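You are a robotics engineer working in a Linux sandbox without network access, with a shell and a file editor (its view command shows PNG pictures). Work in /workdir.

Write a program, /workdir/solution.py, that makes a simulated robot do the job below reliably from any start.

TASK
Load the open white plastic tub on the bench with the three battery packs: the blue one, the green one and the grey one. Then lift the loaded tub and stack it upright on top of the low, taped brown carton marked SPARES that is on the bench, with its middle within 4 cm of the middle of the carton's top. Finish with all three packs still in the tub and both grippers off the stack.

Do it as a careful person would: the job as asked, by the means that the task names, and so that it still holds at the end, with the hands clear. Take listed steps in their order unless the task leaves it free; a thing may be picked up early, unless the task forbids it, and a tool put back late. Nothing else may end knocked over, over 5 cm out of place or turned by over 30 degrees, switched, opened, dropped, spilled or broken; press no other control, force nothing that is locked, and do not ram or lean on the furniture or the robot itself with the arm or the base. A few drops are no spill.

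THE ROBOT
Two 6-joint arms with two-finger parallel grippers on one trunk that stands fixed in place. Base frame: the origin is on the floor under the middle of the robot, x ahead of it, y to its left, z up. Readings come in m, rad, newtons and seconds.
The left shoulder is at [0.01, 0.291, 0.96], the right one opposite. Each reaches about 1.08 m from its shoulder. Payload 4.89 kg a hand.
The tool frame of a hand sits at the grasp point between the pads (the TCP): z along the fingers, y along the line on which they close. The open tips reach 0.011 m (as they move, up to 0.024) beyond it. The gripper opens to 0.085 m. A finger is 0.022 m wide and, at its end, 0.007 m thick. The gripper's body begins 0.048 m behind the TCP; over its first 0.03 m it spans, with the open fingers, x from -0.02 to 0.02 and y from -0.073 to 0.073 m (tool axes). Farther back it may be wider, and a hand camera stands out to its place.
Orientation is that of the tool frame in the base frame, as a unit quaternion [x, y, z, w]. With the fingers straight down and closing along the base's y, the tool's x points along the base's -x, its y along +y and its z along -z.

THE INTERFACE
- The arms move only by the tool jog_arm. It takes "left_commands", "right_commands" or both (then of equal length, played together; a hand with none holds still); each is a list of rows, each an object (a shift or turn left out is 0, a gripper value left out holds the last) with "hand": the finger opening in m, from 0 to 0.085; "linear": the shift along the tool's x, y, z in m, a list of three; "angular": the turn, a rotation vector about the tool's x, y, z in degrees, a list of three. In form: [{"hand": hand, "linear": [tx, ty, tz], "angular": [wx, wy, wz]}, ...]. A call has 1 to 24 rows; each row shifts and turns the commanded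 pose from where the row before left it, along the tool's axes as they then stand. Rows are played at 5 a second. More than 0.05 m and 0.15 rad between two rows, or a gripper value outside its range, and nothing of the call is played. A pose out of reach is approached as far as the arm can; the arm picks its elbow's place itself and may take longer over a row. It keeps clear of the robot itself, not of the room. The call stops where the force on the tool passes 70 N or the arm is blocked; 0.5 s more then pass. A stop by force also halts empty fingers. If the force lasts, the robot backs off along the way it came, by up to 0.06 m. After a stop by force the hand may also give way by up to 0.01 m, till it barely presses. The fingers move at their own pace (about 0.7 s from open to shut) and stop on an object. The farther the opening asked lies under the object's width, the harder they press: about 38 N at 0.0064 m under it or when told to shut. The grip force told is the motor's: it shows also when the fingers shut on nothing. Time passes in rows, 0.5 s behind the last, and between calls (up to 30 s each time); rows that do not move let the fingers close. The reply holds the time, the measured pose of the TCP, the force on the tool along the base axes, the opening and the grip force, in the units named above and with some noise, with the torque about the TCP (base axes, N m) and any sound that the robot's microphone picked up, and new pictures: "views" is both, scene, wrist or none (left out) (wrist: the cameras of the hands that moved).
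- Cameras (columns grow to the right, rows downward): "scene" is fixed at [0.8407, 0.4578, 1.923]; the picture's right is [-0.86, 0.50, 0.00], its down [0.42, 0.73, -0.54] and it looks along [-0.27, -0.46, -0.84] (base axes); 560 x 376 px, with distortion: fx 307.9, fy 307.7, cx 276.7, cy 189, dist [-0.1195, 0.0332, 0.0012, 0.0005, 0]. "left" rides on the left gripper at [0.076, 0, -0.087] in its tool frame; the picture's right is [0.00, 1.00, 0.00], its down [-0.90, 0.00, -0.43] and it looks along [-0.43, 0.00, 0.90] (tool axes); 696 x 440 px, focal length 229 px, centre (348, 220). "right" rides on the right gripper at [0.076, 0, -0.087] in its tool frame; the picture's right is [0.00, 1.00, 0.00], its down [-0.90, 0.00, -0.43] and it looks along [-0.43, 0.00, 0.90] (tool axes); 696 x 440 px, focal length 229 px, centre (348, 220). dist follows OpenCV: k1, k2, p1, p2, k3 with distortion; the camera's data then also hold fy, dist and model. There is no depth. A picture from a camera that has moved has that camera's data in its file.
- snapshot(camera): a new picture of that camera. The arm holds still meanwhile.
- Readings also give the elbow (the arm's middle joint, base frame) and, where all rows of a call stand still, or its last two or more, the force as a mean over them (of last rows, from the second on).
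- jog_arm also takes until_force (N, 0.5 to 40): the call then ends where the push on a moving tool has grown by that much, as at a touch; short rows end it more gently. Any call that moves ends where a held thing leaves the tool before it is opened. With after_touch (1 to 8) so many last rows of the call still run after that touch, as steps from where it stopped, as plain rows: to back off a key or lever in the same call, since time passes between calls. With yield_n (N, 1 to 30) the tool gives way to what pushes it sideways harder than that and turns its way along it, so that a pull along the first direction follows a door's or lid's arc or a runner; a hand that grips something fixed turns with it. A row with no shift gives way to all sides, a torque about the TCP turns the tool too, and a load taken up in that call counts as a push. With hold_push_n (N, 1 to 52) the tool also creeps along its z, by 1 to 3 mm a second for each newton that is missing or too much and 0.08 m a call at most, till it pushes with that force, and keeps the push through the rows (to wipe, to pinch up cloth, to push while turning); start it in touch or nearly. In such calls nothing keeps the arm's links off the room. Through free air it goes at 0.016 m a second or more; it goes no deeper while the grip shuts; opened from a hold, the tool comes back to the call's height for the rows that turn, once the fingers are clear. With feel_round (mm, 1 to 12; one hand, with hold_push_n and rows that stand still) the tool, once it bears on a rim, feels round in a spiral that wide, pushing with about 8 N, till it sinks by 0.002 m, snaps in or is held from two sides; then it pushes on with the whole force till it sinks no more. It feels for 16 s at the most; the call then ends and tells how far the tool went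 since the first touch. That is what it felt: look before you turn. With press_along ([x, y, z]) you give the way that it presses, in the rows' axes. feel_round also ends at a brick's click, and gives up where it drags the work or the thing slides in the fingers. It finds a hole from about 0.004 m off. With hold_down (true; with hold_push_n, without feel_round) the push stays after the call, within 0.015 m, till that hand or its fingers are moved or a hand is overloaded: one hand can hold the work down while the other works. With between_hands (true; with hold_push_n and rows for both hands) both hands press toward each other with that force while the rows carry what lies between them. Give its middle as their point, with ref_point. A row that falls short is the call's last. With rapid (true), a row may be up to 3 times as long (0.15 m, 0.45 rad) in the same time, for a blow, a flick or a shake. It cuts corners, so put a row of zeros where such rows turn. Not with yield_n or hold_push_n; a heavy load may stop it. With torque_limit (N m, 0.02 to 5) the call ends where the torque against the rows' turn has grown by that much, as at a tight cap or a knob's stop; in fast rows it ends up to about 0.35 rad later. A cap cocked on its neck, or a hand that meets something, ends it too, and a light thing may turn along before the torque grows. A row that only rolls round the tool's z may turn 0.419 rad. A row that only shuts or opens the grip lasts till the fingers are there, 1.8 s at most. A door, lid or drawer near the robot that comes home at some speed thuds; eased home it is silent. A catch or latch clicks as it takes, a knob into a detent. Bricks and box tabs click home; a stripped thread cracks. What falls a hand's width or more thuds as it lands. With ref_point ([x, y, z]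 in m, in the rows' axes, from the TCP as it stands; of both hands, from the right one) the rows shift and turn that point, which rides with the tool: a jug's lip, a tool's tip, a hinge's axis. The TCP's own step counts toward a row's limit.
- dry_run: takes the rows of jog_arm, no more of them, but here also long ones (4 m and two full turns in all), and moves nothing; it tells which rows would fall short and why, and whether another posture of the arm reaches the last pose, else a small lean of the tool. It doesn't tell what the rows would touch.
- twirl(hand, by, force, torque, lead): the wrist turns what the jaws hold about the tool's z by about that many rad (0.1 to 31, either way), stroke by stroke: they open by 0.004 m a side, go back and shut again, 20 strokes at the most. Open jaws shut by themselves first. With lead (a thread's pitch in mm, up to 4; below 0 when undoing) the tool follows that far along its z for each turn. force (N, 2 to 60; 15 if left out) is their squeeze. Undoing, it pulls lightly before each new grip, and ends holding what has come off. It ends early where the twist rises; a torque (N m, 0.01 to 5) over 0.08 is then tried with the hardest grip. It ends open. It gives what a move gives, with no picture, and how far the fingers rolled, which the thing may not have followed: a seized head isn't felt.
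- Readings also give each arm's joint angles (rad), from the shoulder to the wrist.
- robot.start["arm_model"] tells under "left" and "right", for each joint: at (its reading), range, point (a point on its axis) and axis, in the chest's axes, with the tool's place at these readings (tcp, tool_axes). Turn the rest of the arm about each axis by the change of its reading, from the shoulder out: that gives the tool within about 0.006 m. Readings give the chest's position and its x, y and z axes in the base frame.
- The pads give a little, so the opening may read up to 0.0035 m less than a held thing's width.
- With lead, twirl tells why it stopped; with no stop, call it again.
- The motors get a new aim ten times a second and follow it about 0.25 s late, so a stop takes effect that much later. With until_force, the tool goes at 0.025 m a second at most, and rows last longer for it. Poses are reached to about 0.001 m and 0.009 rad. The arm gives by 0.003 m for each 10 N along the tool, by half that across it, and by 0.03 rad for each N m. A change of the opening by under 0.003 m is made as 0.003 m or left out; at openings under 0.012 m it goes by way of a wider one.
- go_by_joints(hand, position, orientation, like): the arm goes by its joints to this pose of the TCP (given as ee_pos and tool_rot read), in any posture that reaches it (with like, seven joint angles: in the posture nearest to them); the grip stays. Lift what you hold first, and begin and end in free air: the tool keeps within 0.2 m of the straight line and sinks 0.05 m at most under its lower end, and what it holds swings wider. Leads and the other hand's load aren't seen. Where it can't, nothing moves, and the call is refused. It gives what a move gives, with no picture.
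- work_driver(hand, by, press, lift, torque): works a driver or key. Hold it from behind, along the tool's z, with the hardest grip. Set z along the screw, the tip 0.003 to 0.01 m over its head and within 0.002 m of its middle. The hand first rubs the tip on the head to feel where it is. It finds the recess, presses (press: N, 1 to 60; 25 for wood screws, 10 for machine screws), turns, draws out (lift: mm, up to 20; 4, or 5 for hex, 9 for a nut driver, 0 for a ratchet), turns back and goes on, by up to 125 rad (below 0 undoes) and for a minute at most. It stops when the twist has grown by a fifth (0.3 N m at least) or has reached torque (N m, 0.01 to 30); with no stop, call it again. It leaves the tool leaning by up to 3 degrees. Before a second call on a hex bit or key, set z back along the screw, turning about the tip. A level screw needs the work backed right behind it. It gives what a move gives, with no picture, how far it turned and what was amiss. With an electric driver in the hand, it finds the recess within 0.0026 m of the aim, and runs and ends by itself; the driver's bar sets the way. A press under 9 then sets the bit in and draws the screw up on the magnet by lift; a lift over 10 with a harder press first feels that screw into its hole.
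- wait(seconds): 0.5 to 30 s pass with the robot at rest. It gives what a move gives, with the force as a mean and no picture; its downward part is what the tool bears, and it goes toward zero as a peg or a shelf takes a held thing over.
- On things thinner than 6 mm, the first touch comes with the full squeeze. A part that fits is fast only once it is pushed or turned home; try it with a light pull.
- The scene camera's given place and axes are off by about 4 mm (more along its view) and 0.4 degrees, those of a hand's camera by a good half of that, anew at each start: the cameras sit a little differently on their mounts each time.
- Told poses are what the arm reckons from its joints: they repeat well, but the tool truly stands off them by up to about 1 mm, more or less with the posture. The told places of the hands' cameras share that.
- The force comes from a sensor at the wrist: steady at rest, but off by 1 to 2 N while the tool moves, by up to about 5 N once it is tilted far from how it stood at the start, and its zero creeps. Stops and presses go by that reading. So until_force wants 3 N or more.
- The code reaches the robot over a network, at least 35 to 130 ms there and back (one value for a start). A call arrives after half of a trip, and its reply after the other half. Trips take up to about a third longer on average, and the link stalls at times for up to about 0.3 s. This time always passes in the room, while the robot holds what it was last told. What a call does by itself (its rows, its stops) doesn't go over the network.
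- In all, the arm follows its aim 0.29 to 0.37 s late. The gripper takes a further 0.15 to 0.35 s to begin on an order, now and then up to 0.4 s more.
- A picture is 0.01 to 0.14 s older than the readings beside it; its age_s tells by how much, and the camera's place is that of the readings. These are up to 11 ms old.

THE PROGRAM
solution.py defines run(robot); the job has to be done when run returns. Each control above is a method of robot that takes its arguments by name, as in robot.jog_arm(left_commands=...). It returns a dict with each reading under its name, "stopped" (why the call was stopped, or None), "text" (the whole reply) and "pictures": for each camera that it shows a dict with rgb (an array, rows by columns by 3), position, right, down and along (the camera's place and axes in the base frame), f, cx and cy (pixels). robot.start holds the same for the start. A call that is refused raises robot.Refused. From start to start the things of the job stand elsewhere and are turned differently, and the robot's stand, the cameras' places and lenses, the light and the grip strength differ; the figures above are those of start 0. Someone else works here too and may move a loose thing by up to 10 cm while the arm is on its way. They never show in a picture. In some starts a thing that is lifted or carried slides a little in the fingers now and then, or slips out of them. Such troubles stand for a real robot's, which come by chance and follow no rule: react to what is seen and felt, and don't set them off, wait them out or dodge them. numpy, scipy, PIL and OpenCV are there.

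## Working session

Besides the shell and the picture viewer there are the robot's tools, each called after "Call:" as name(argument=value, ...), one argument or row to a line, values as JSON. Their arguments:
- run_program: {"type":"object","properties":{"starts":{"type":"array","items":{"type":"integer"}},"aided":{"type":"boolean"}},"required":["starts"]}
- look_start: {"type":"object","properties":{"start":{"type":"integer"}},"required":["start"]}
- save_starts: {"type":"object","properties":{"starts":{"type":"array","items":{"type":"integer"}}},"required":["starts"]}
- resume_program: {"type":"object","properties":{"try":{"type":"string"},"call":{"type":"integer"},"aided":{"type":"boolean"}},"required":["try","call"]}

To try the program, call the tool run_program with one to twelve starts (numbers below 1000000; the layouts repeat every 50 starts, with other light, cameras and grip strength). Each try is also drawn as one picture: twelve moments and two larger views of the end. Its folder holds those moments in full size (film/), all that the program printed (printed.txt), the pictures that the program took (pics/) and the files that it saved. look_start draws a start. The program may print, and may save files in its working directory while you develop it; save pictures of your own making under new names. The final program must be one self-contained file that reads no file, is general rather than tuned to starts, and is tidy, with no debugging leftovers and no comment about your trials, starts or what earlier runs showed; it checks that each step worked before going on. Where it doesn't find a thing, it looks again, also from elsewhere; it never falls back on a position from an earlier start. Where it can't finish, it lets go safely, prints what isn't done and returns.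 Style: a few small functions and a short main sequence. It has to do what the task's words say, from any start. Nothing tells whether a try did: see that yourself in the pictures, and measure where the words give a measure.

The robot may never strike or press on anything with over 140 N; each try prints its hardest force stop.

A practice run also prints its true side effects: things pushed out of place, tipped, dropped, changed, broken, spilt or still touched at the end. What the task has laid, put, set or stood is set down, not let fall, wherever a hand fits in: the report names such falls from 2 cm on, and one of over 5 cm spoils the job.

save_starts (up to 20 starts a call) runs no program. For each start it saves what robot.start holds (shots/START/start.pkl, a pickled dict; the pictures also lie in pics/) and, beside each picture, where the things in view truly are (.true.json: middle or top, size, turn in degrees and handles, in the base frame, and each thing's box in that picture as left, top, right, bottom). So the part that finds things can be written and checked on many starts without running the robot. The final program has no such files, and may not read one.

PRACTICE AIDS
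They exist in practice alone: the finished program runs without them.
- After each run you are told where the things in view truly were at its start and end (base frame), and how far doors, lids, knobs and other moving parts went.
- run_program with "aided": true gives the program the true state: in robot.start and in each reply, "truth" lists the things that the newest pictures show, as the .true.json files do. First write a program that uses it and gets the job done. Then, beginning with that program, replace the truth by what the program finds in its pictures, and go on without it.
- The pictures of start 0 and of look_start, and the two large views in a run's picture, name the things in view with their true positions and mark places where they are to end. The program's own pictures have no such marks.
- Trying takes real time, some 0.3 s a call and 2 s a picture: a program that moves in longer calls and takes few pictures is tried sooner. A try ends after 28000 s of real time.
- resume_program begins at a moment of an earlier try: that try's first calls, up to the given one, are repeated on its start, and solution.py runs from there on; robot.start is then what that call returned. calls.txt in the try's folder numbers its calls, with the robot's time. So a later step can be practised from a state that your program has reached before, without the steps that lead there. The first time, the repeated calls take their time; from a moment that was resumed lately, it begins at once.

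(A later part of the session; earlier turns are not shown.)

View /workdir/dev/m1.png

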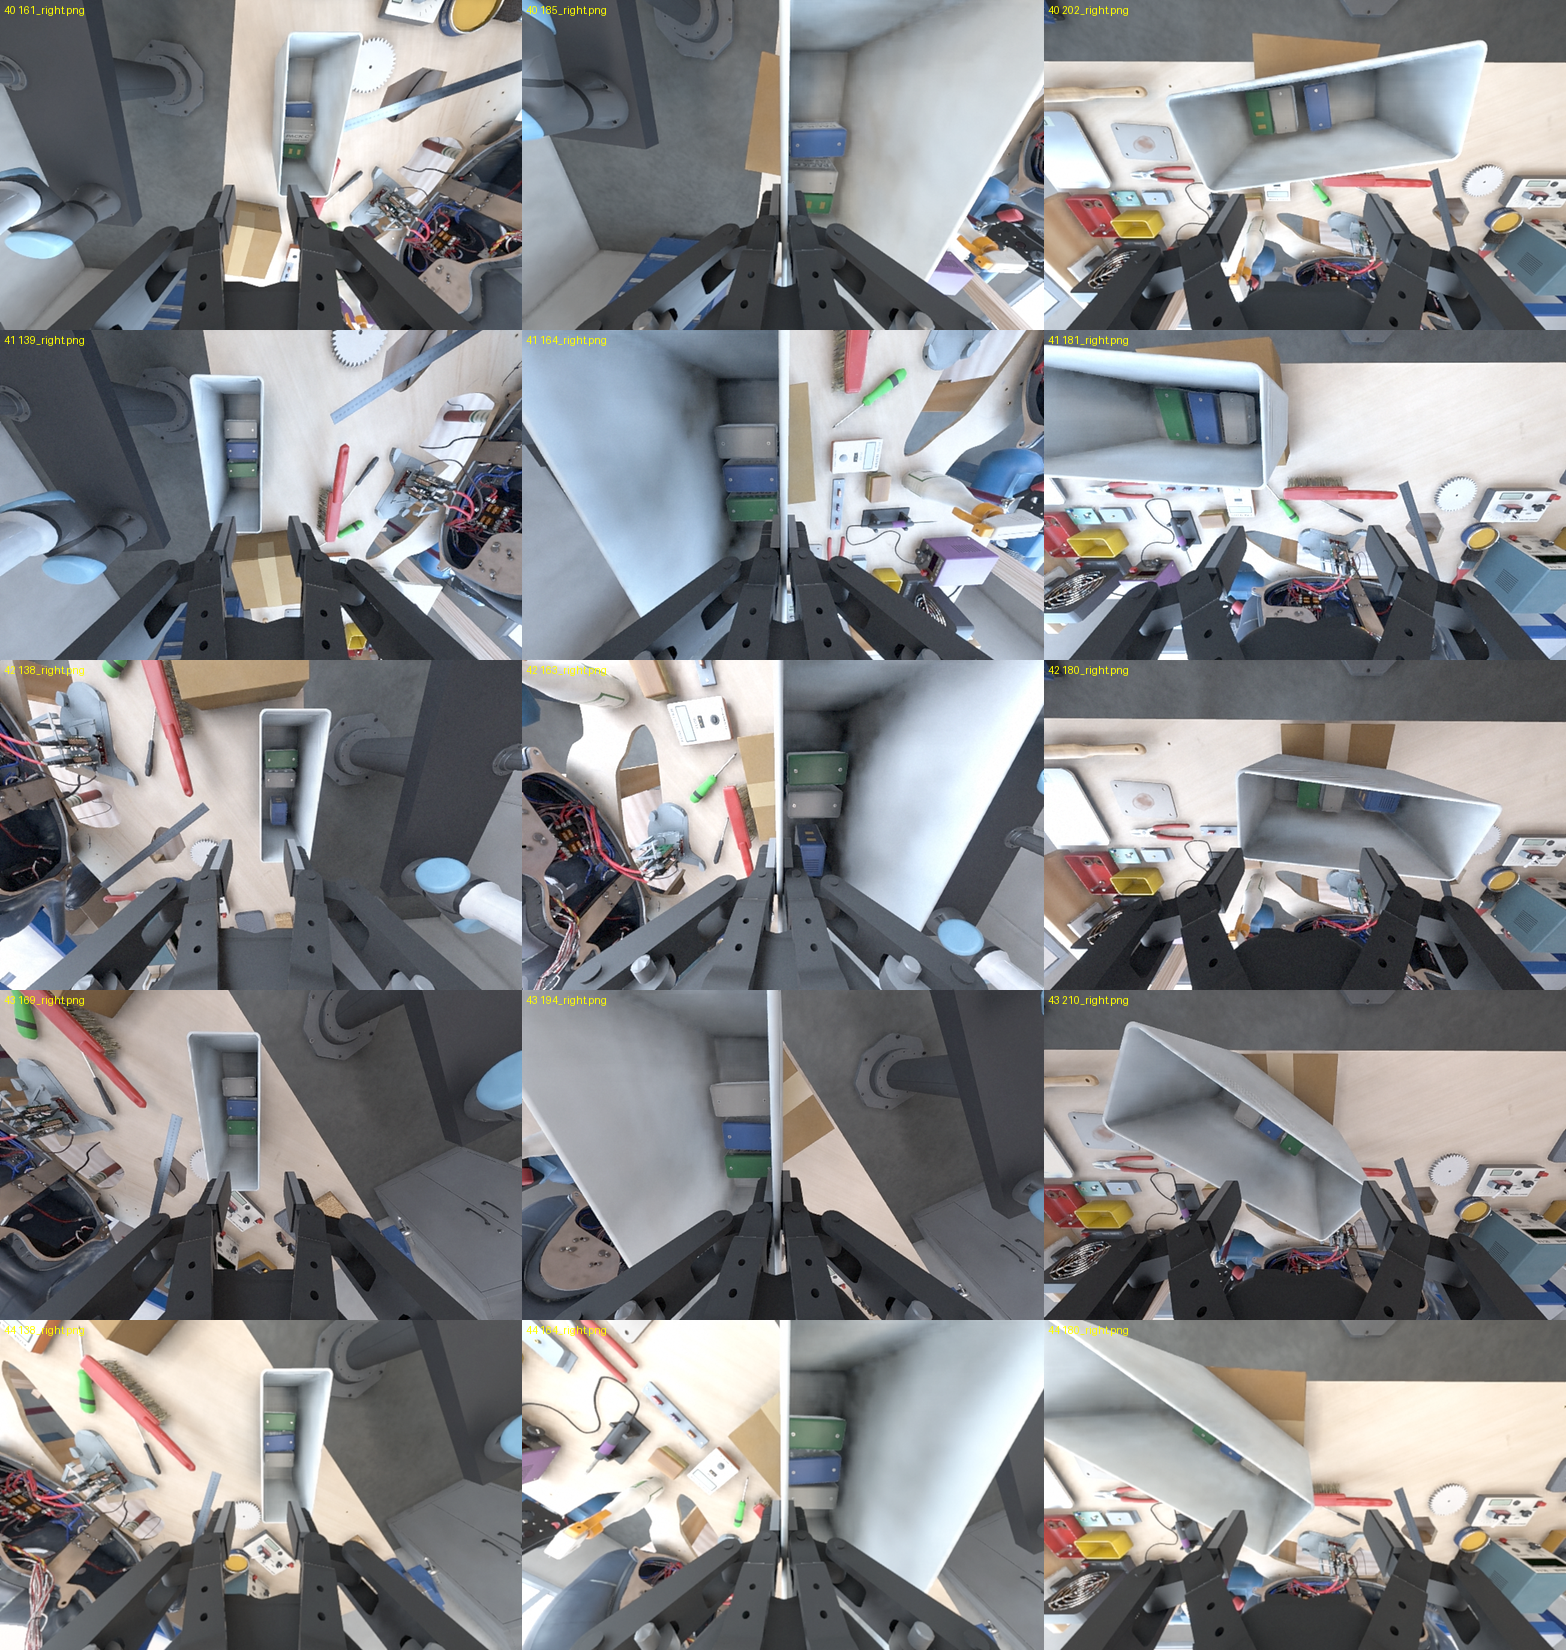

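View /workdir/dev/m2.png

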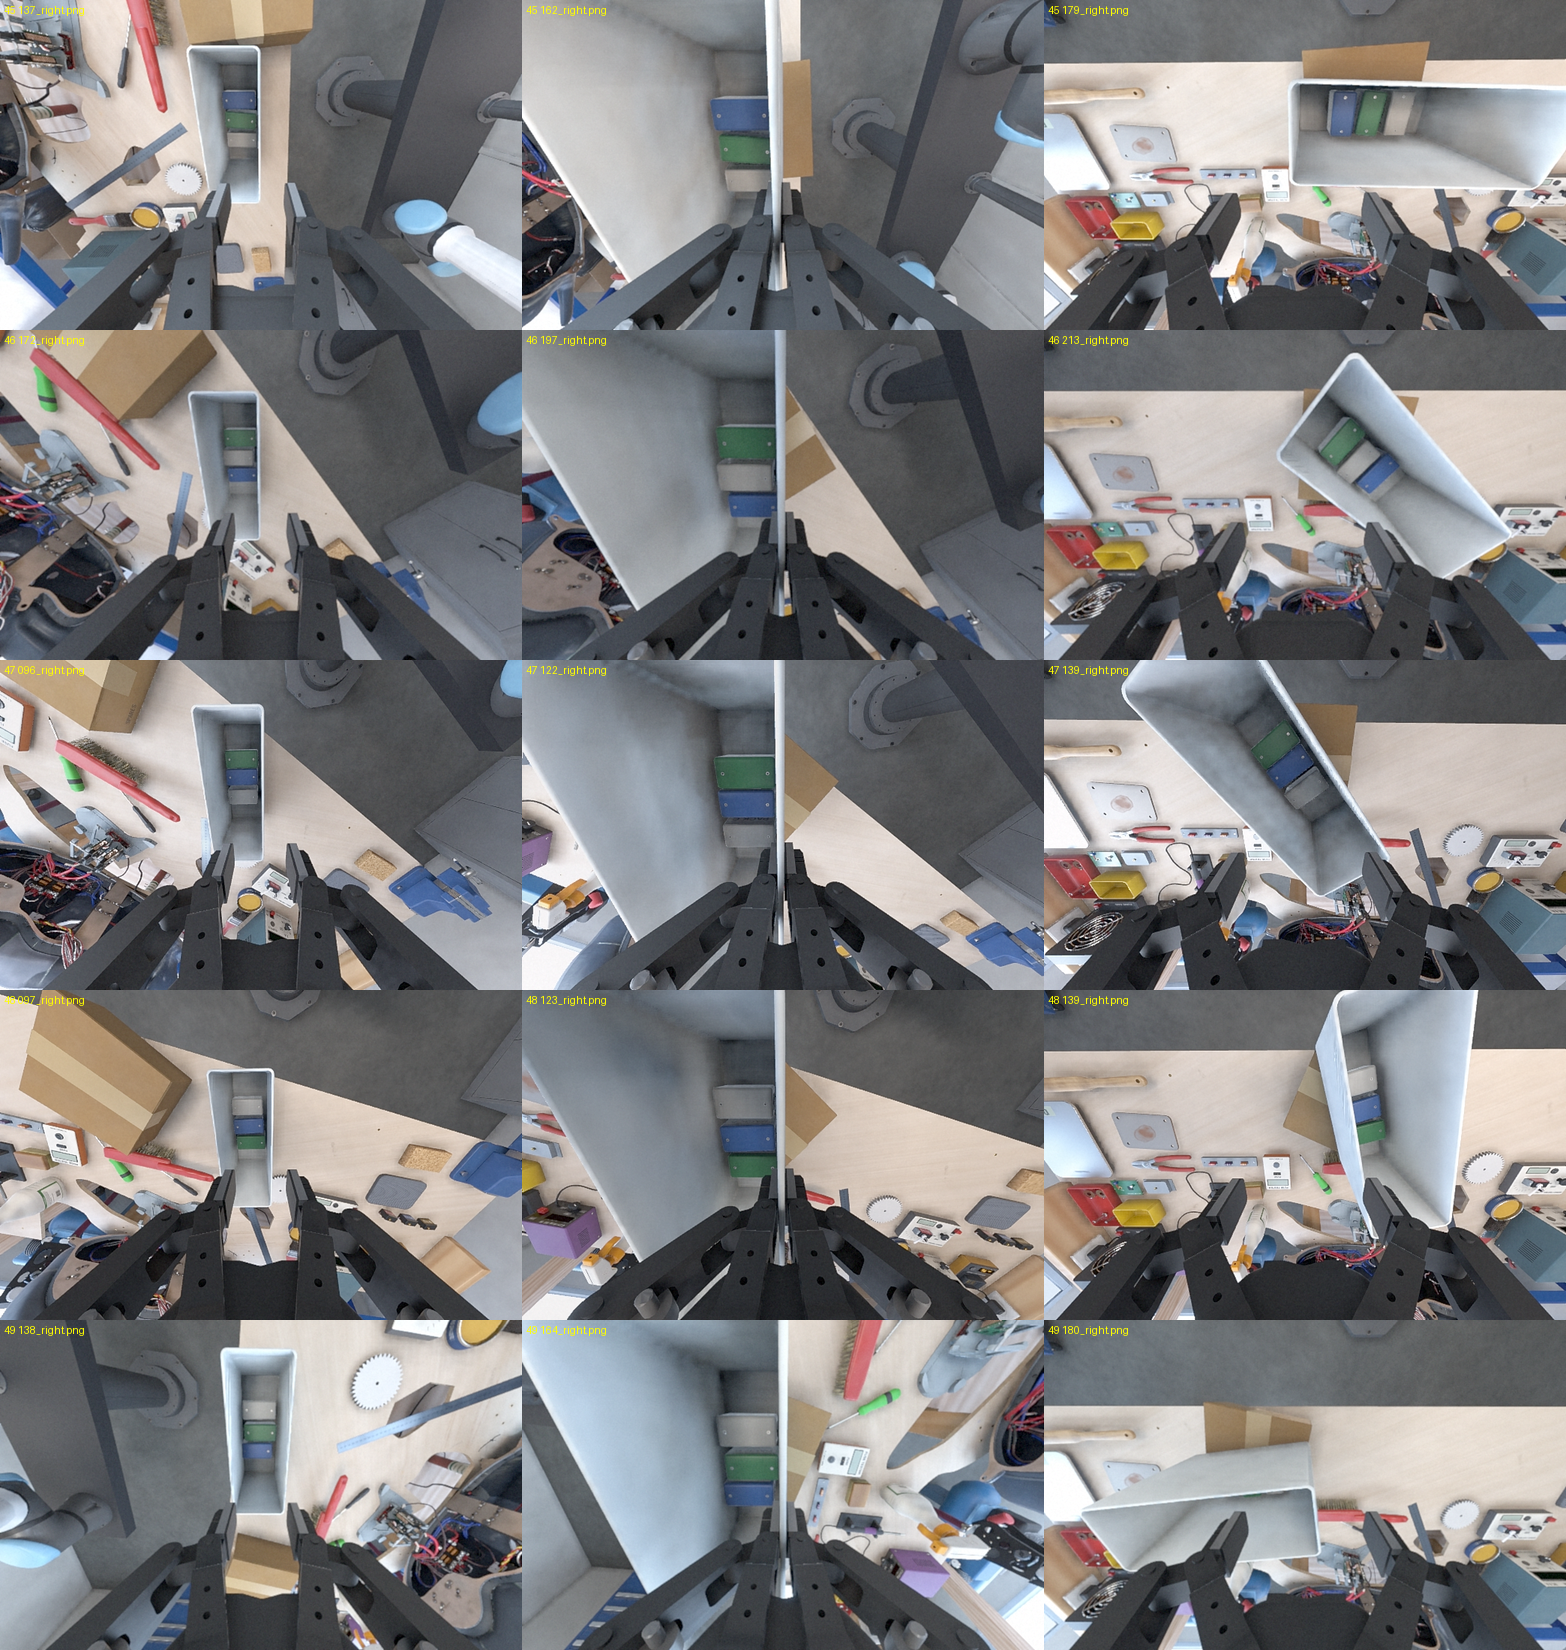

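```bash
cd /workdir && cat > dev/sheet.py <<'E'
import sys, glob, numpy as np
from PIL import Image, ImageDraw
out=sys.argv[1]; ims=[]
for spec in sys.argv[2:]:
    s,lo,hi=spec.split(':')
    pics=sorted(glob.glob(f'runs/022_start{s}/pics/*_left.png'))
    for p in pics:
        n=int(p.split('/')[-1][:3])
        if int(lo)<=n<=int(hi):
            im=Image.open(p).convert('RGB').resize((390,247),Image.LANCZOS)
            ImageDraw.Draw(im).text((4,4),f'{s} {p.split("/")[-1]}',fill=(255,255,0))
            ims.append(np.asarray(im))
while len(ims)%4: ims.append(np.zeros_like(ims[0]))
Image.fromarray(np.vstack([np.hstack(ims[i:i+4]) for i in range(0,len(ims),4)])).save(out)
print(len(ims))
E
for s in 40 42 43 45 46; do echo "$s: $(ls runs/022_start$s/pics | grep png | sed 's/.png//' | tr '\n' ' ')"; done; python3 dev/sheet.py dev/m3.png 40:20:150; python3 dev/sheet.py dev/m4.png 42:0:135; cmp solution.py runs/022_start40/solution.py && echo same
```

```text
40: 000_left 000_right 000_scene 005_left 007_left 012_right 015_right 020_left 023_left 031_left 041_left 044_left 051_left 062_left 064_left 067_left 071_left 076_right 078_right 080_right 084_right 089_left 092_left 103_left 105_left 108_left 111_left 116_right 118_right 120_right 124_right 129_left 131_left 138_left 148_left 150_left 155_right 157_right 161_right 185_right 193_left 195_left 200_right 202_right 
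42: 000_left 000_right 000_scene 005_left 007_left 012_right 015_right 020_left 023_left 031_left 041_left 044_left 052_left 063_left 065_left 070_right 073_right 078_left 105_left 108_left 115_left 125_left 127_left 132_right 134_right 138_right 163_right 171_left 174_left 178_right 180_right 
43: 000_left 000_right 000_scene 005_left 007_left 012_right 015_right 019_right 022_right 028_left 031_left 033_left 037_left 042_right 045_right 047_right 051_right 055_right 058_right 065_right 078_left 080_left 085_right 087_right 091_right 118_left 121_left 127_left 137_left 139_left 146_left 156_left 158_left 163_right 165_right 169_right 194_right 202_left 204_left 208_right 210_right 
45: 000_left 000_right 000_scene 005_left 007_left 012_right 015_right 021_left 024_left 032_left 042_left 045_left 053_left 063_left 066_left 078_left 080_left 082_left 086_left 091_right 093_right 095_right 099_right 104_left 107_left 114_left 124_left 126_left 131_right 133_right 137_right 162_right 170_left 172_left 177_right 179_right 
46: 000_left 000_right 000_scene 005_left 007_left 012_right 015_right 020_left 023_left 030_left 040_left 043_left 055_left 058_left 060_left 064_left 069_right 071_right 074_right 078_right 083_left 086_left 097_left 100_left 102_left 106_left 110_right 112_right 115_right 118_right 123_left 125_left 132_left 141_left 144_left 150_left 160_left 162_left 167_right 169_right 172_right 197_right 204_left 207_left 211_right 213_right 
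24
20
same
```

View /workdir/dev/m3.png

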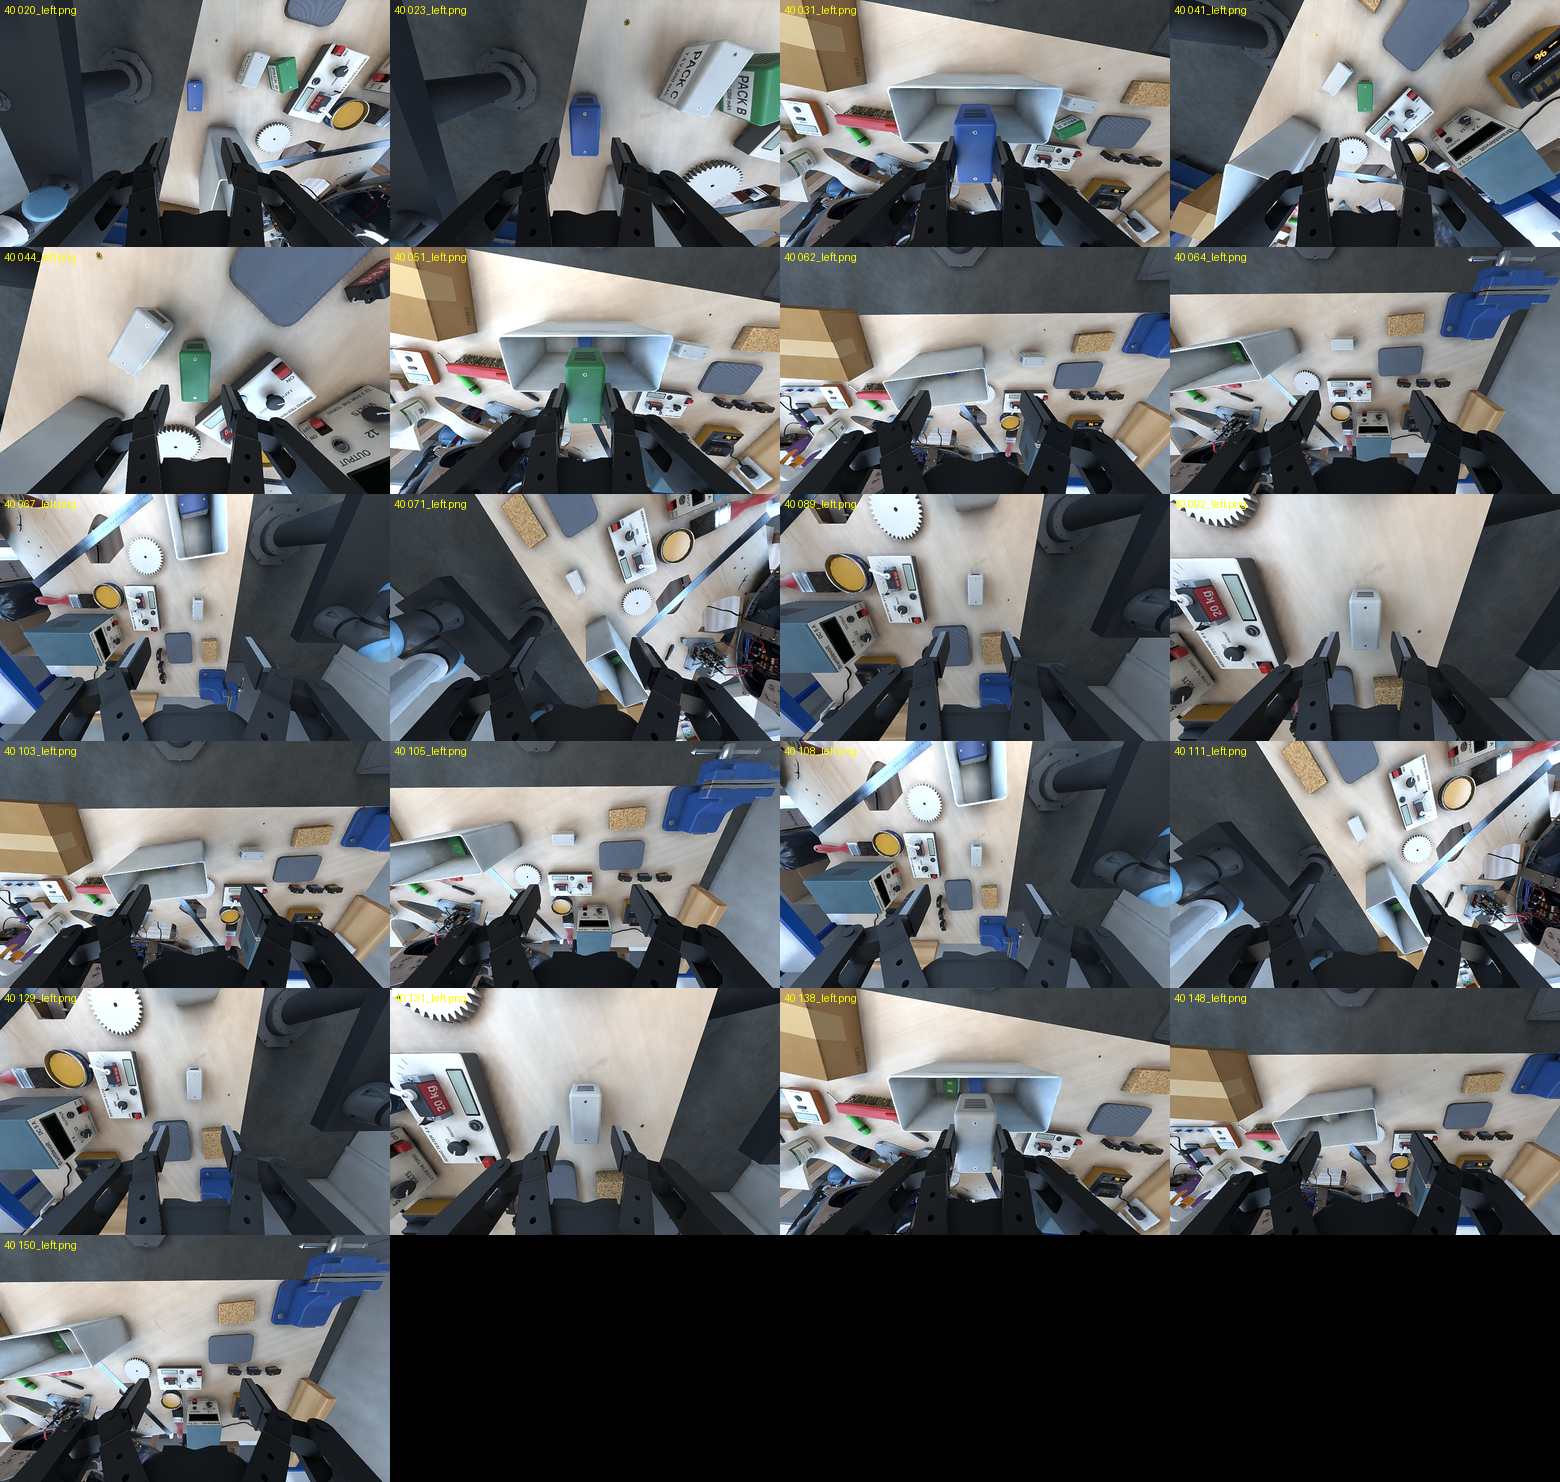

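View /workdir/dev/m4.png

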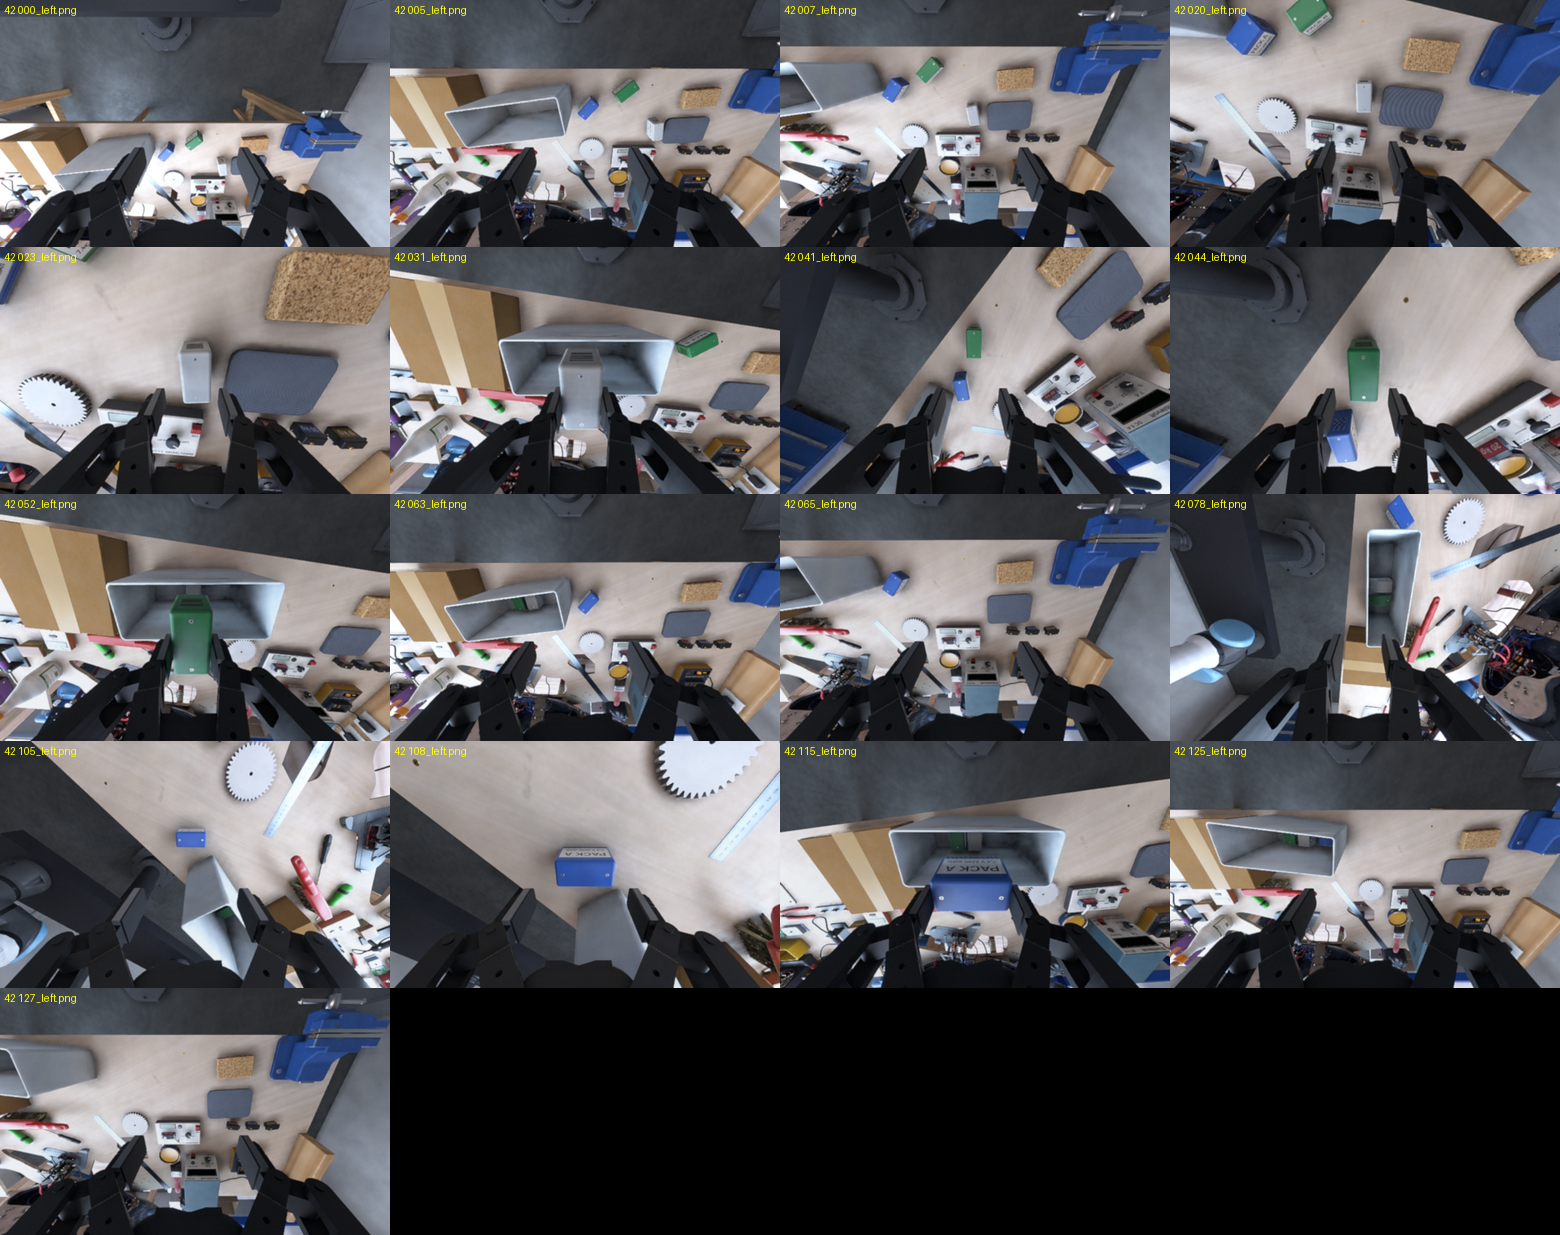

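```bash
cd /workdir && python3 - <<'E'
import glob, numpy as np
from PIL import Image, ImageDraw
names={43:['000_scene','005_left','019_right','022_right','028_left','055_right','058_right','065_right'],
       45:['063_left','066_left','078_left','107_left'],46:['043_left','055_left','083_left','086_left','097_left','123_left','125_left','132_left']}
ims=[]
for s,ns in names.items():
    for n in ns:
        im=Image.open(f'runs/022_start{s}/pics/{n}.png').convert('RGB').resize((390,247),Image.LANCZOS)
        ImageDraw.Draw(im).text((4,4),f'{s} {n}',fill=(255,255,0)); ims.append(np.asarray(im))
Image.fromarray(np.vstack([np.hstack(ims[i:i+4]) for i in range(0,len(ims),4)])).save('dev/m5.png')
ends={40:((.628,-.366),(.627,-.367)),41:((.599,-.526),(.596,-.527)),42:((.672,-.322),(.67,-.32)),43:((.669,-.424),(.67,-.42)),44:((.645,-.487),(.643,-.485)),
45:((.639,-.272),(.639,-.27)),46:((.666,-.287),(.668,-.288)),47:((.632,-.397),(.634,-.396)),48:((.652,-.288),(.651,-.288)),49:((.718,-.484),(.713,-.486))}
print({s:round(1000*float(np.linalg.norm(np.subtract(*e))),1) for s,e in ends.items()})
E
grep -nE "open\(|truth|pickle|import os|start ?[0-9]" solution.py
```

```text
{40: 1.4, 41: 3.2, 42: 2.8, 43: 4.1, 44: 2.8, 45: 2.0, 46: 2.2, 47: 2.2, 48: 1.0, 49: 5.4}
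```

View /workdir/dev/m5.png

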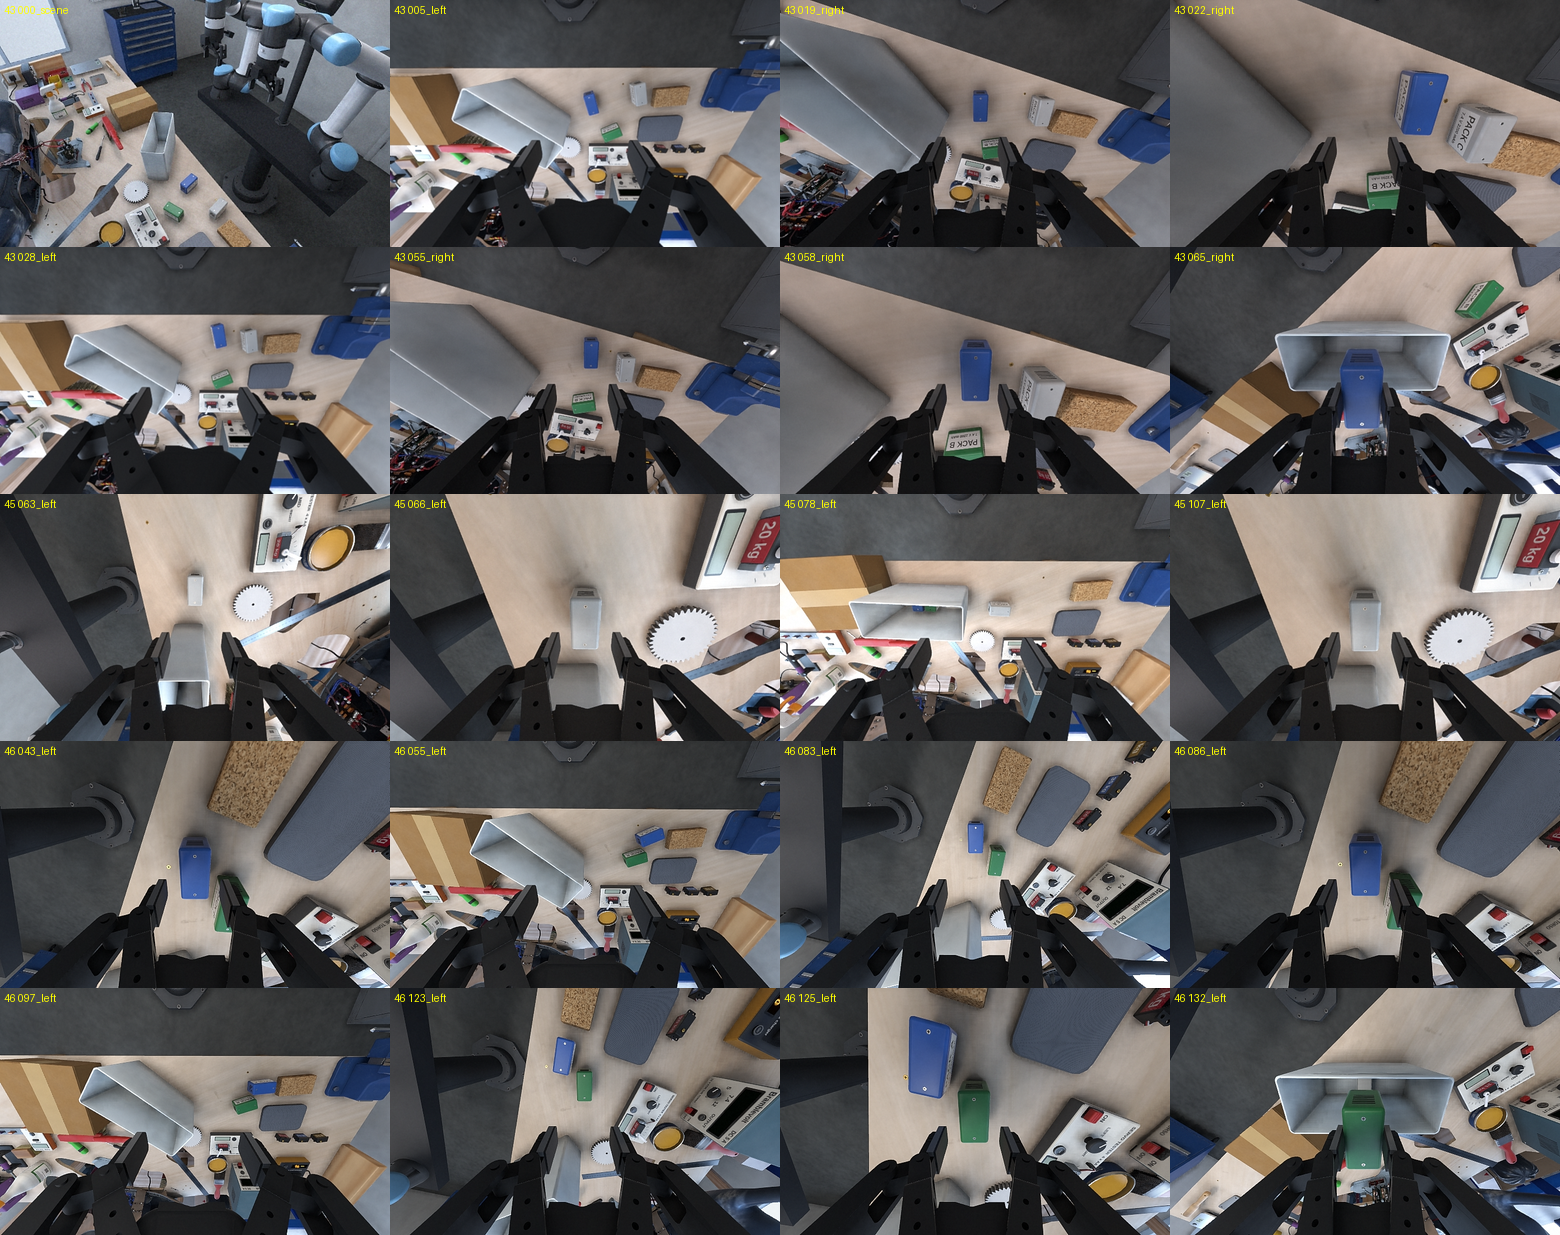

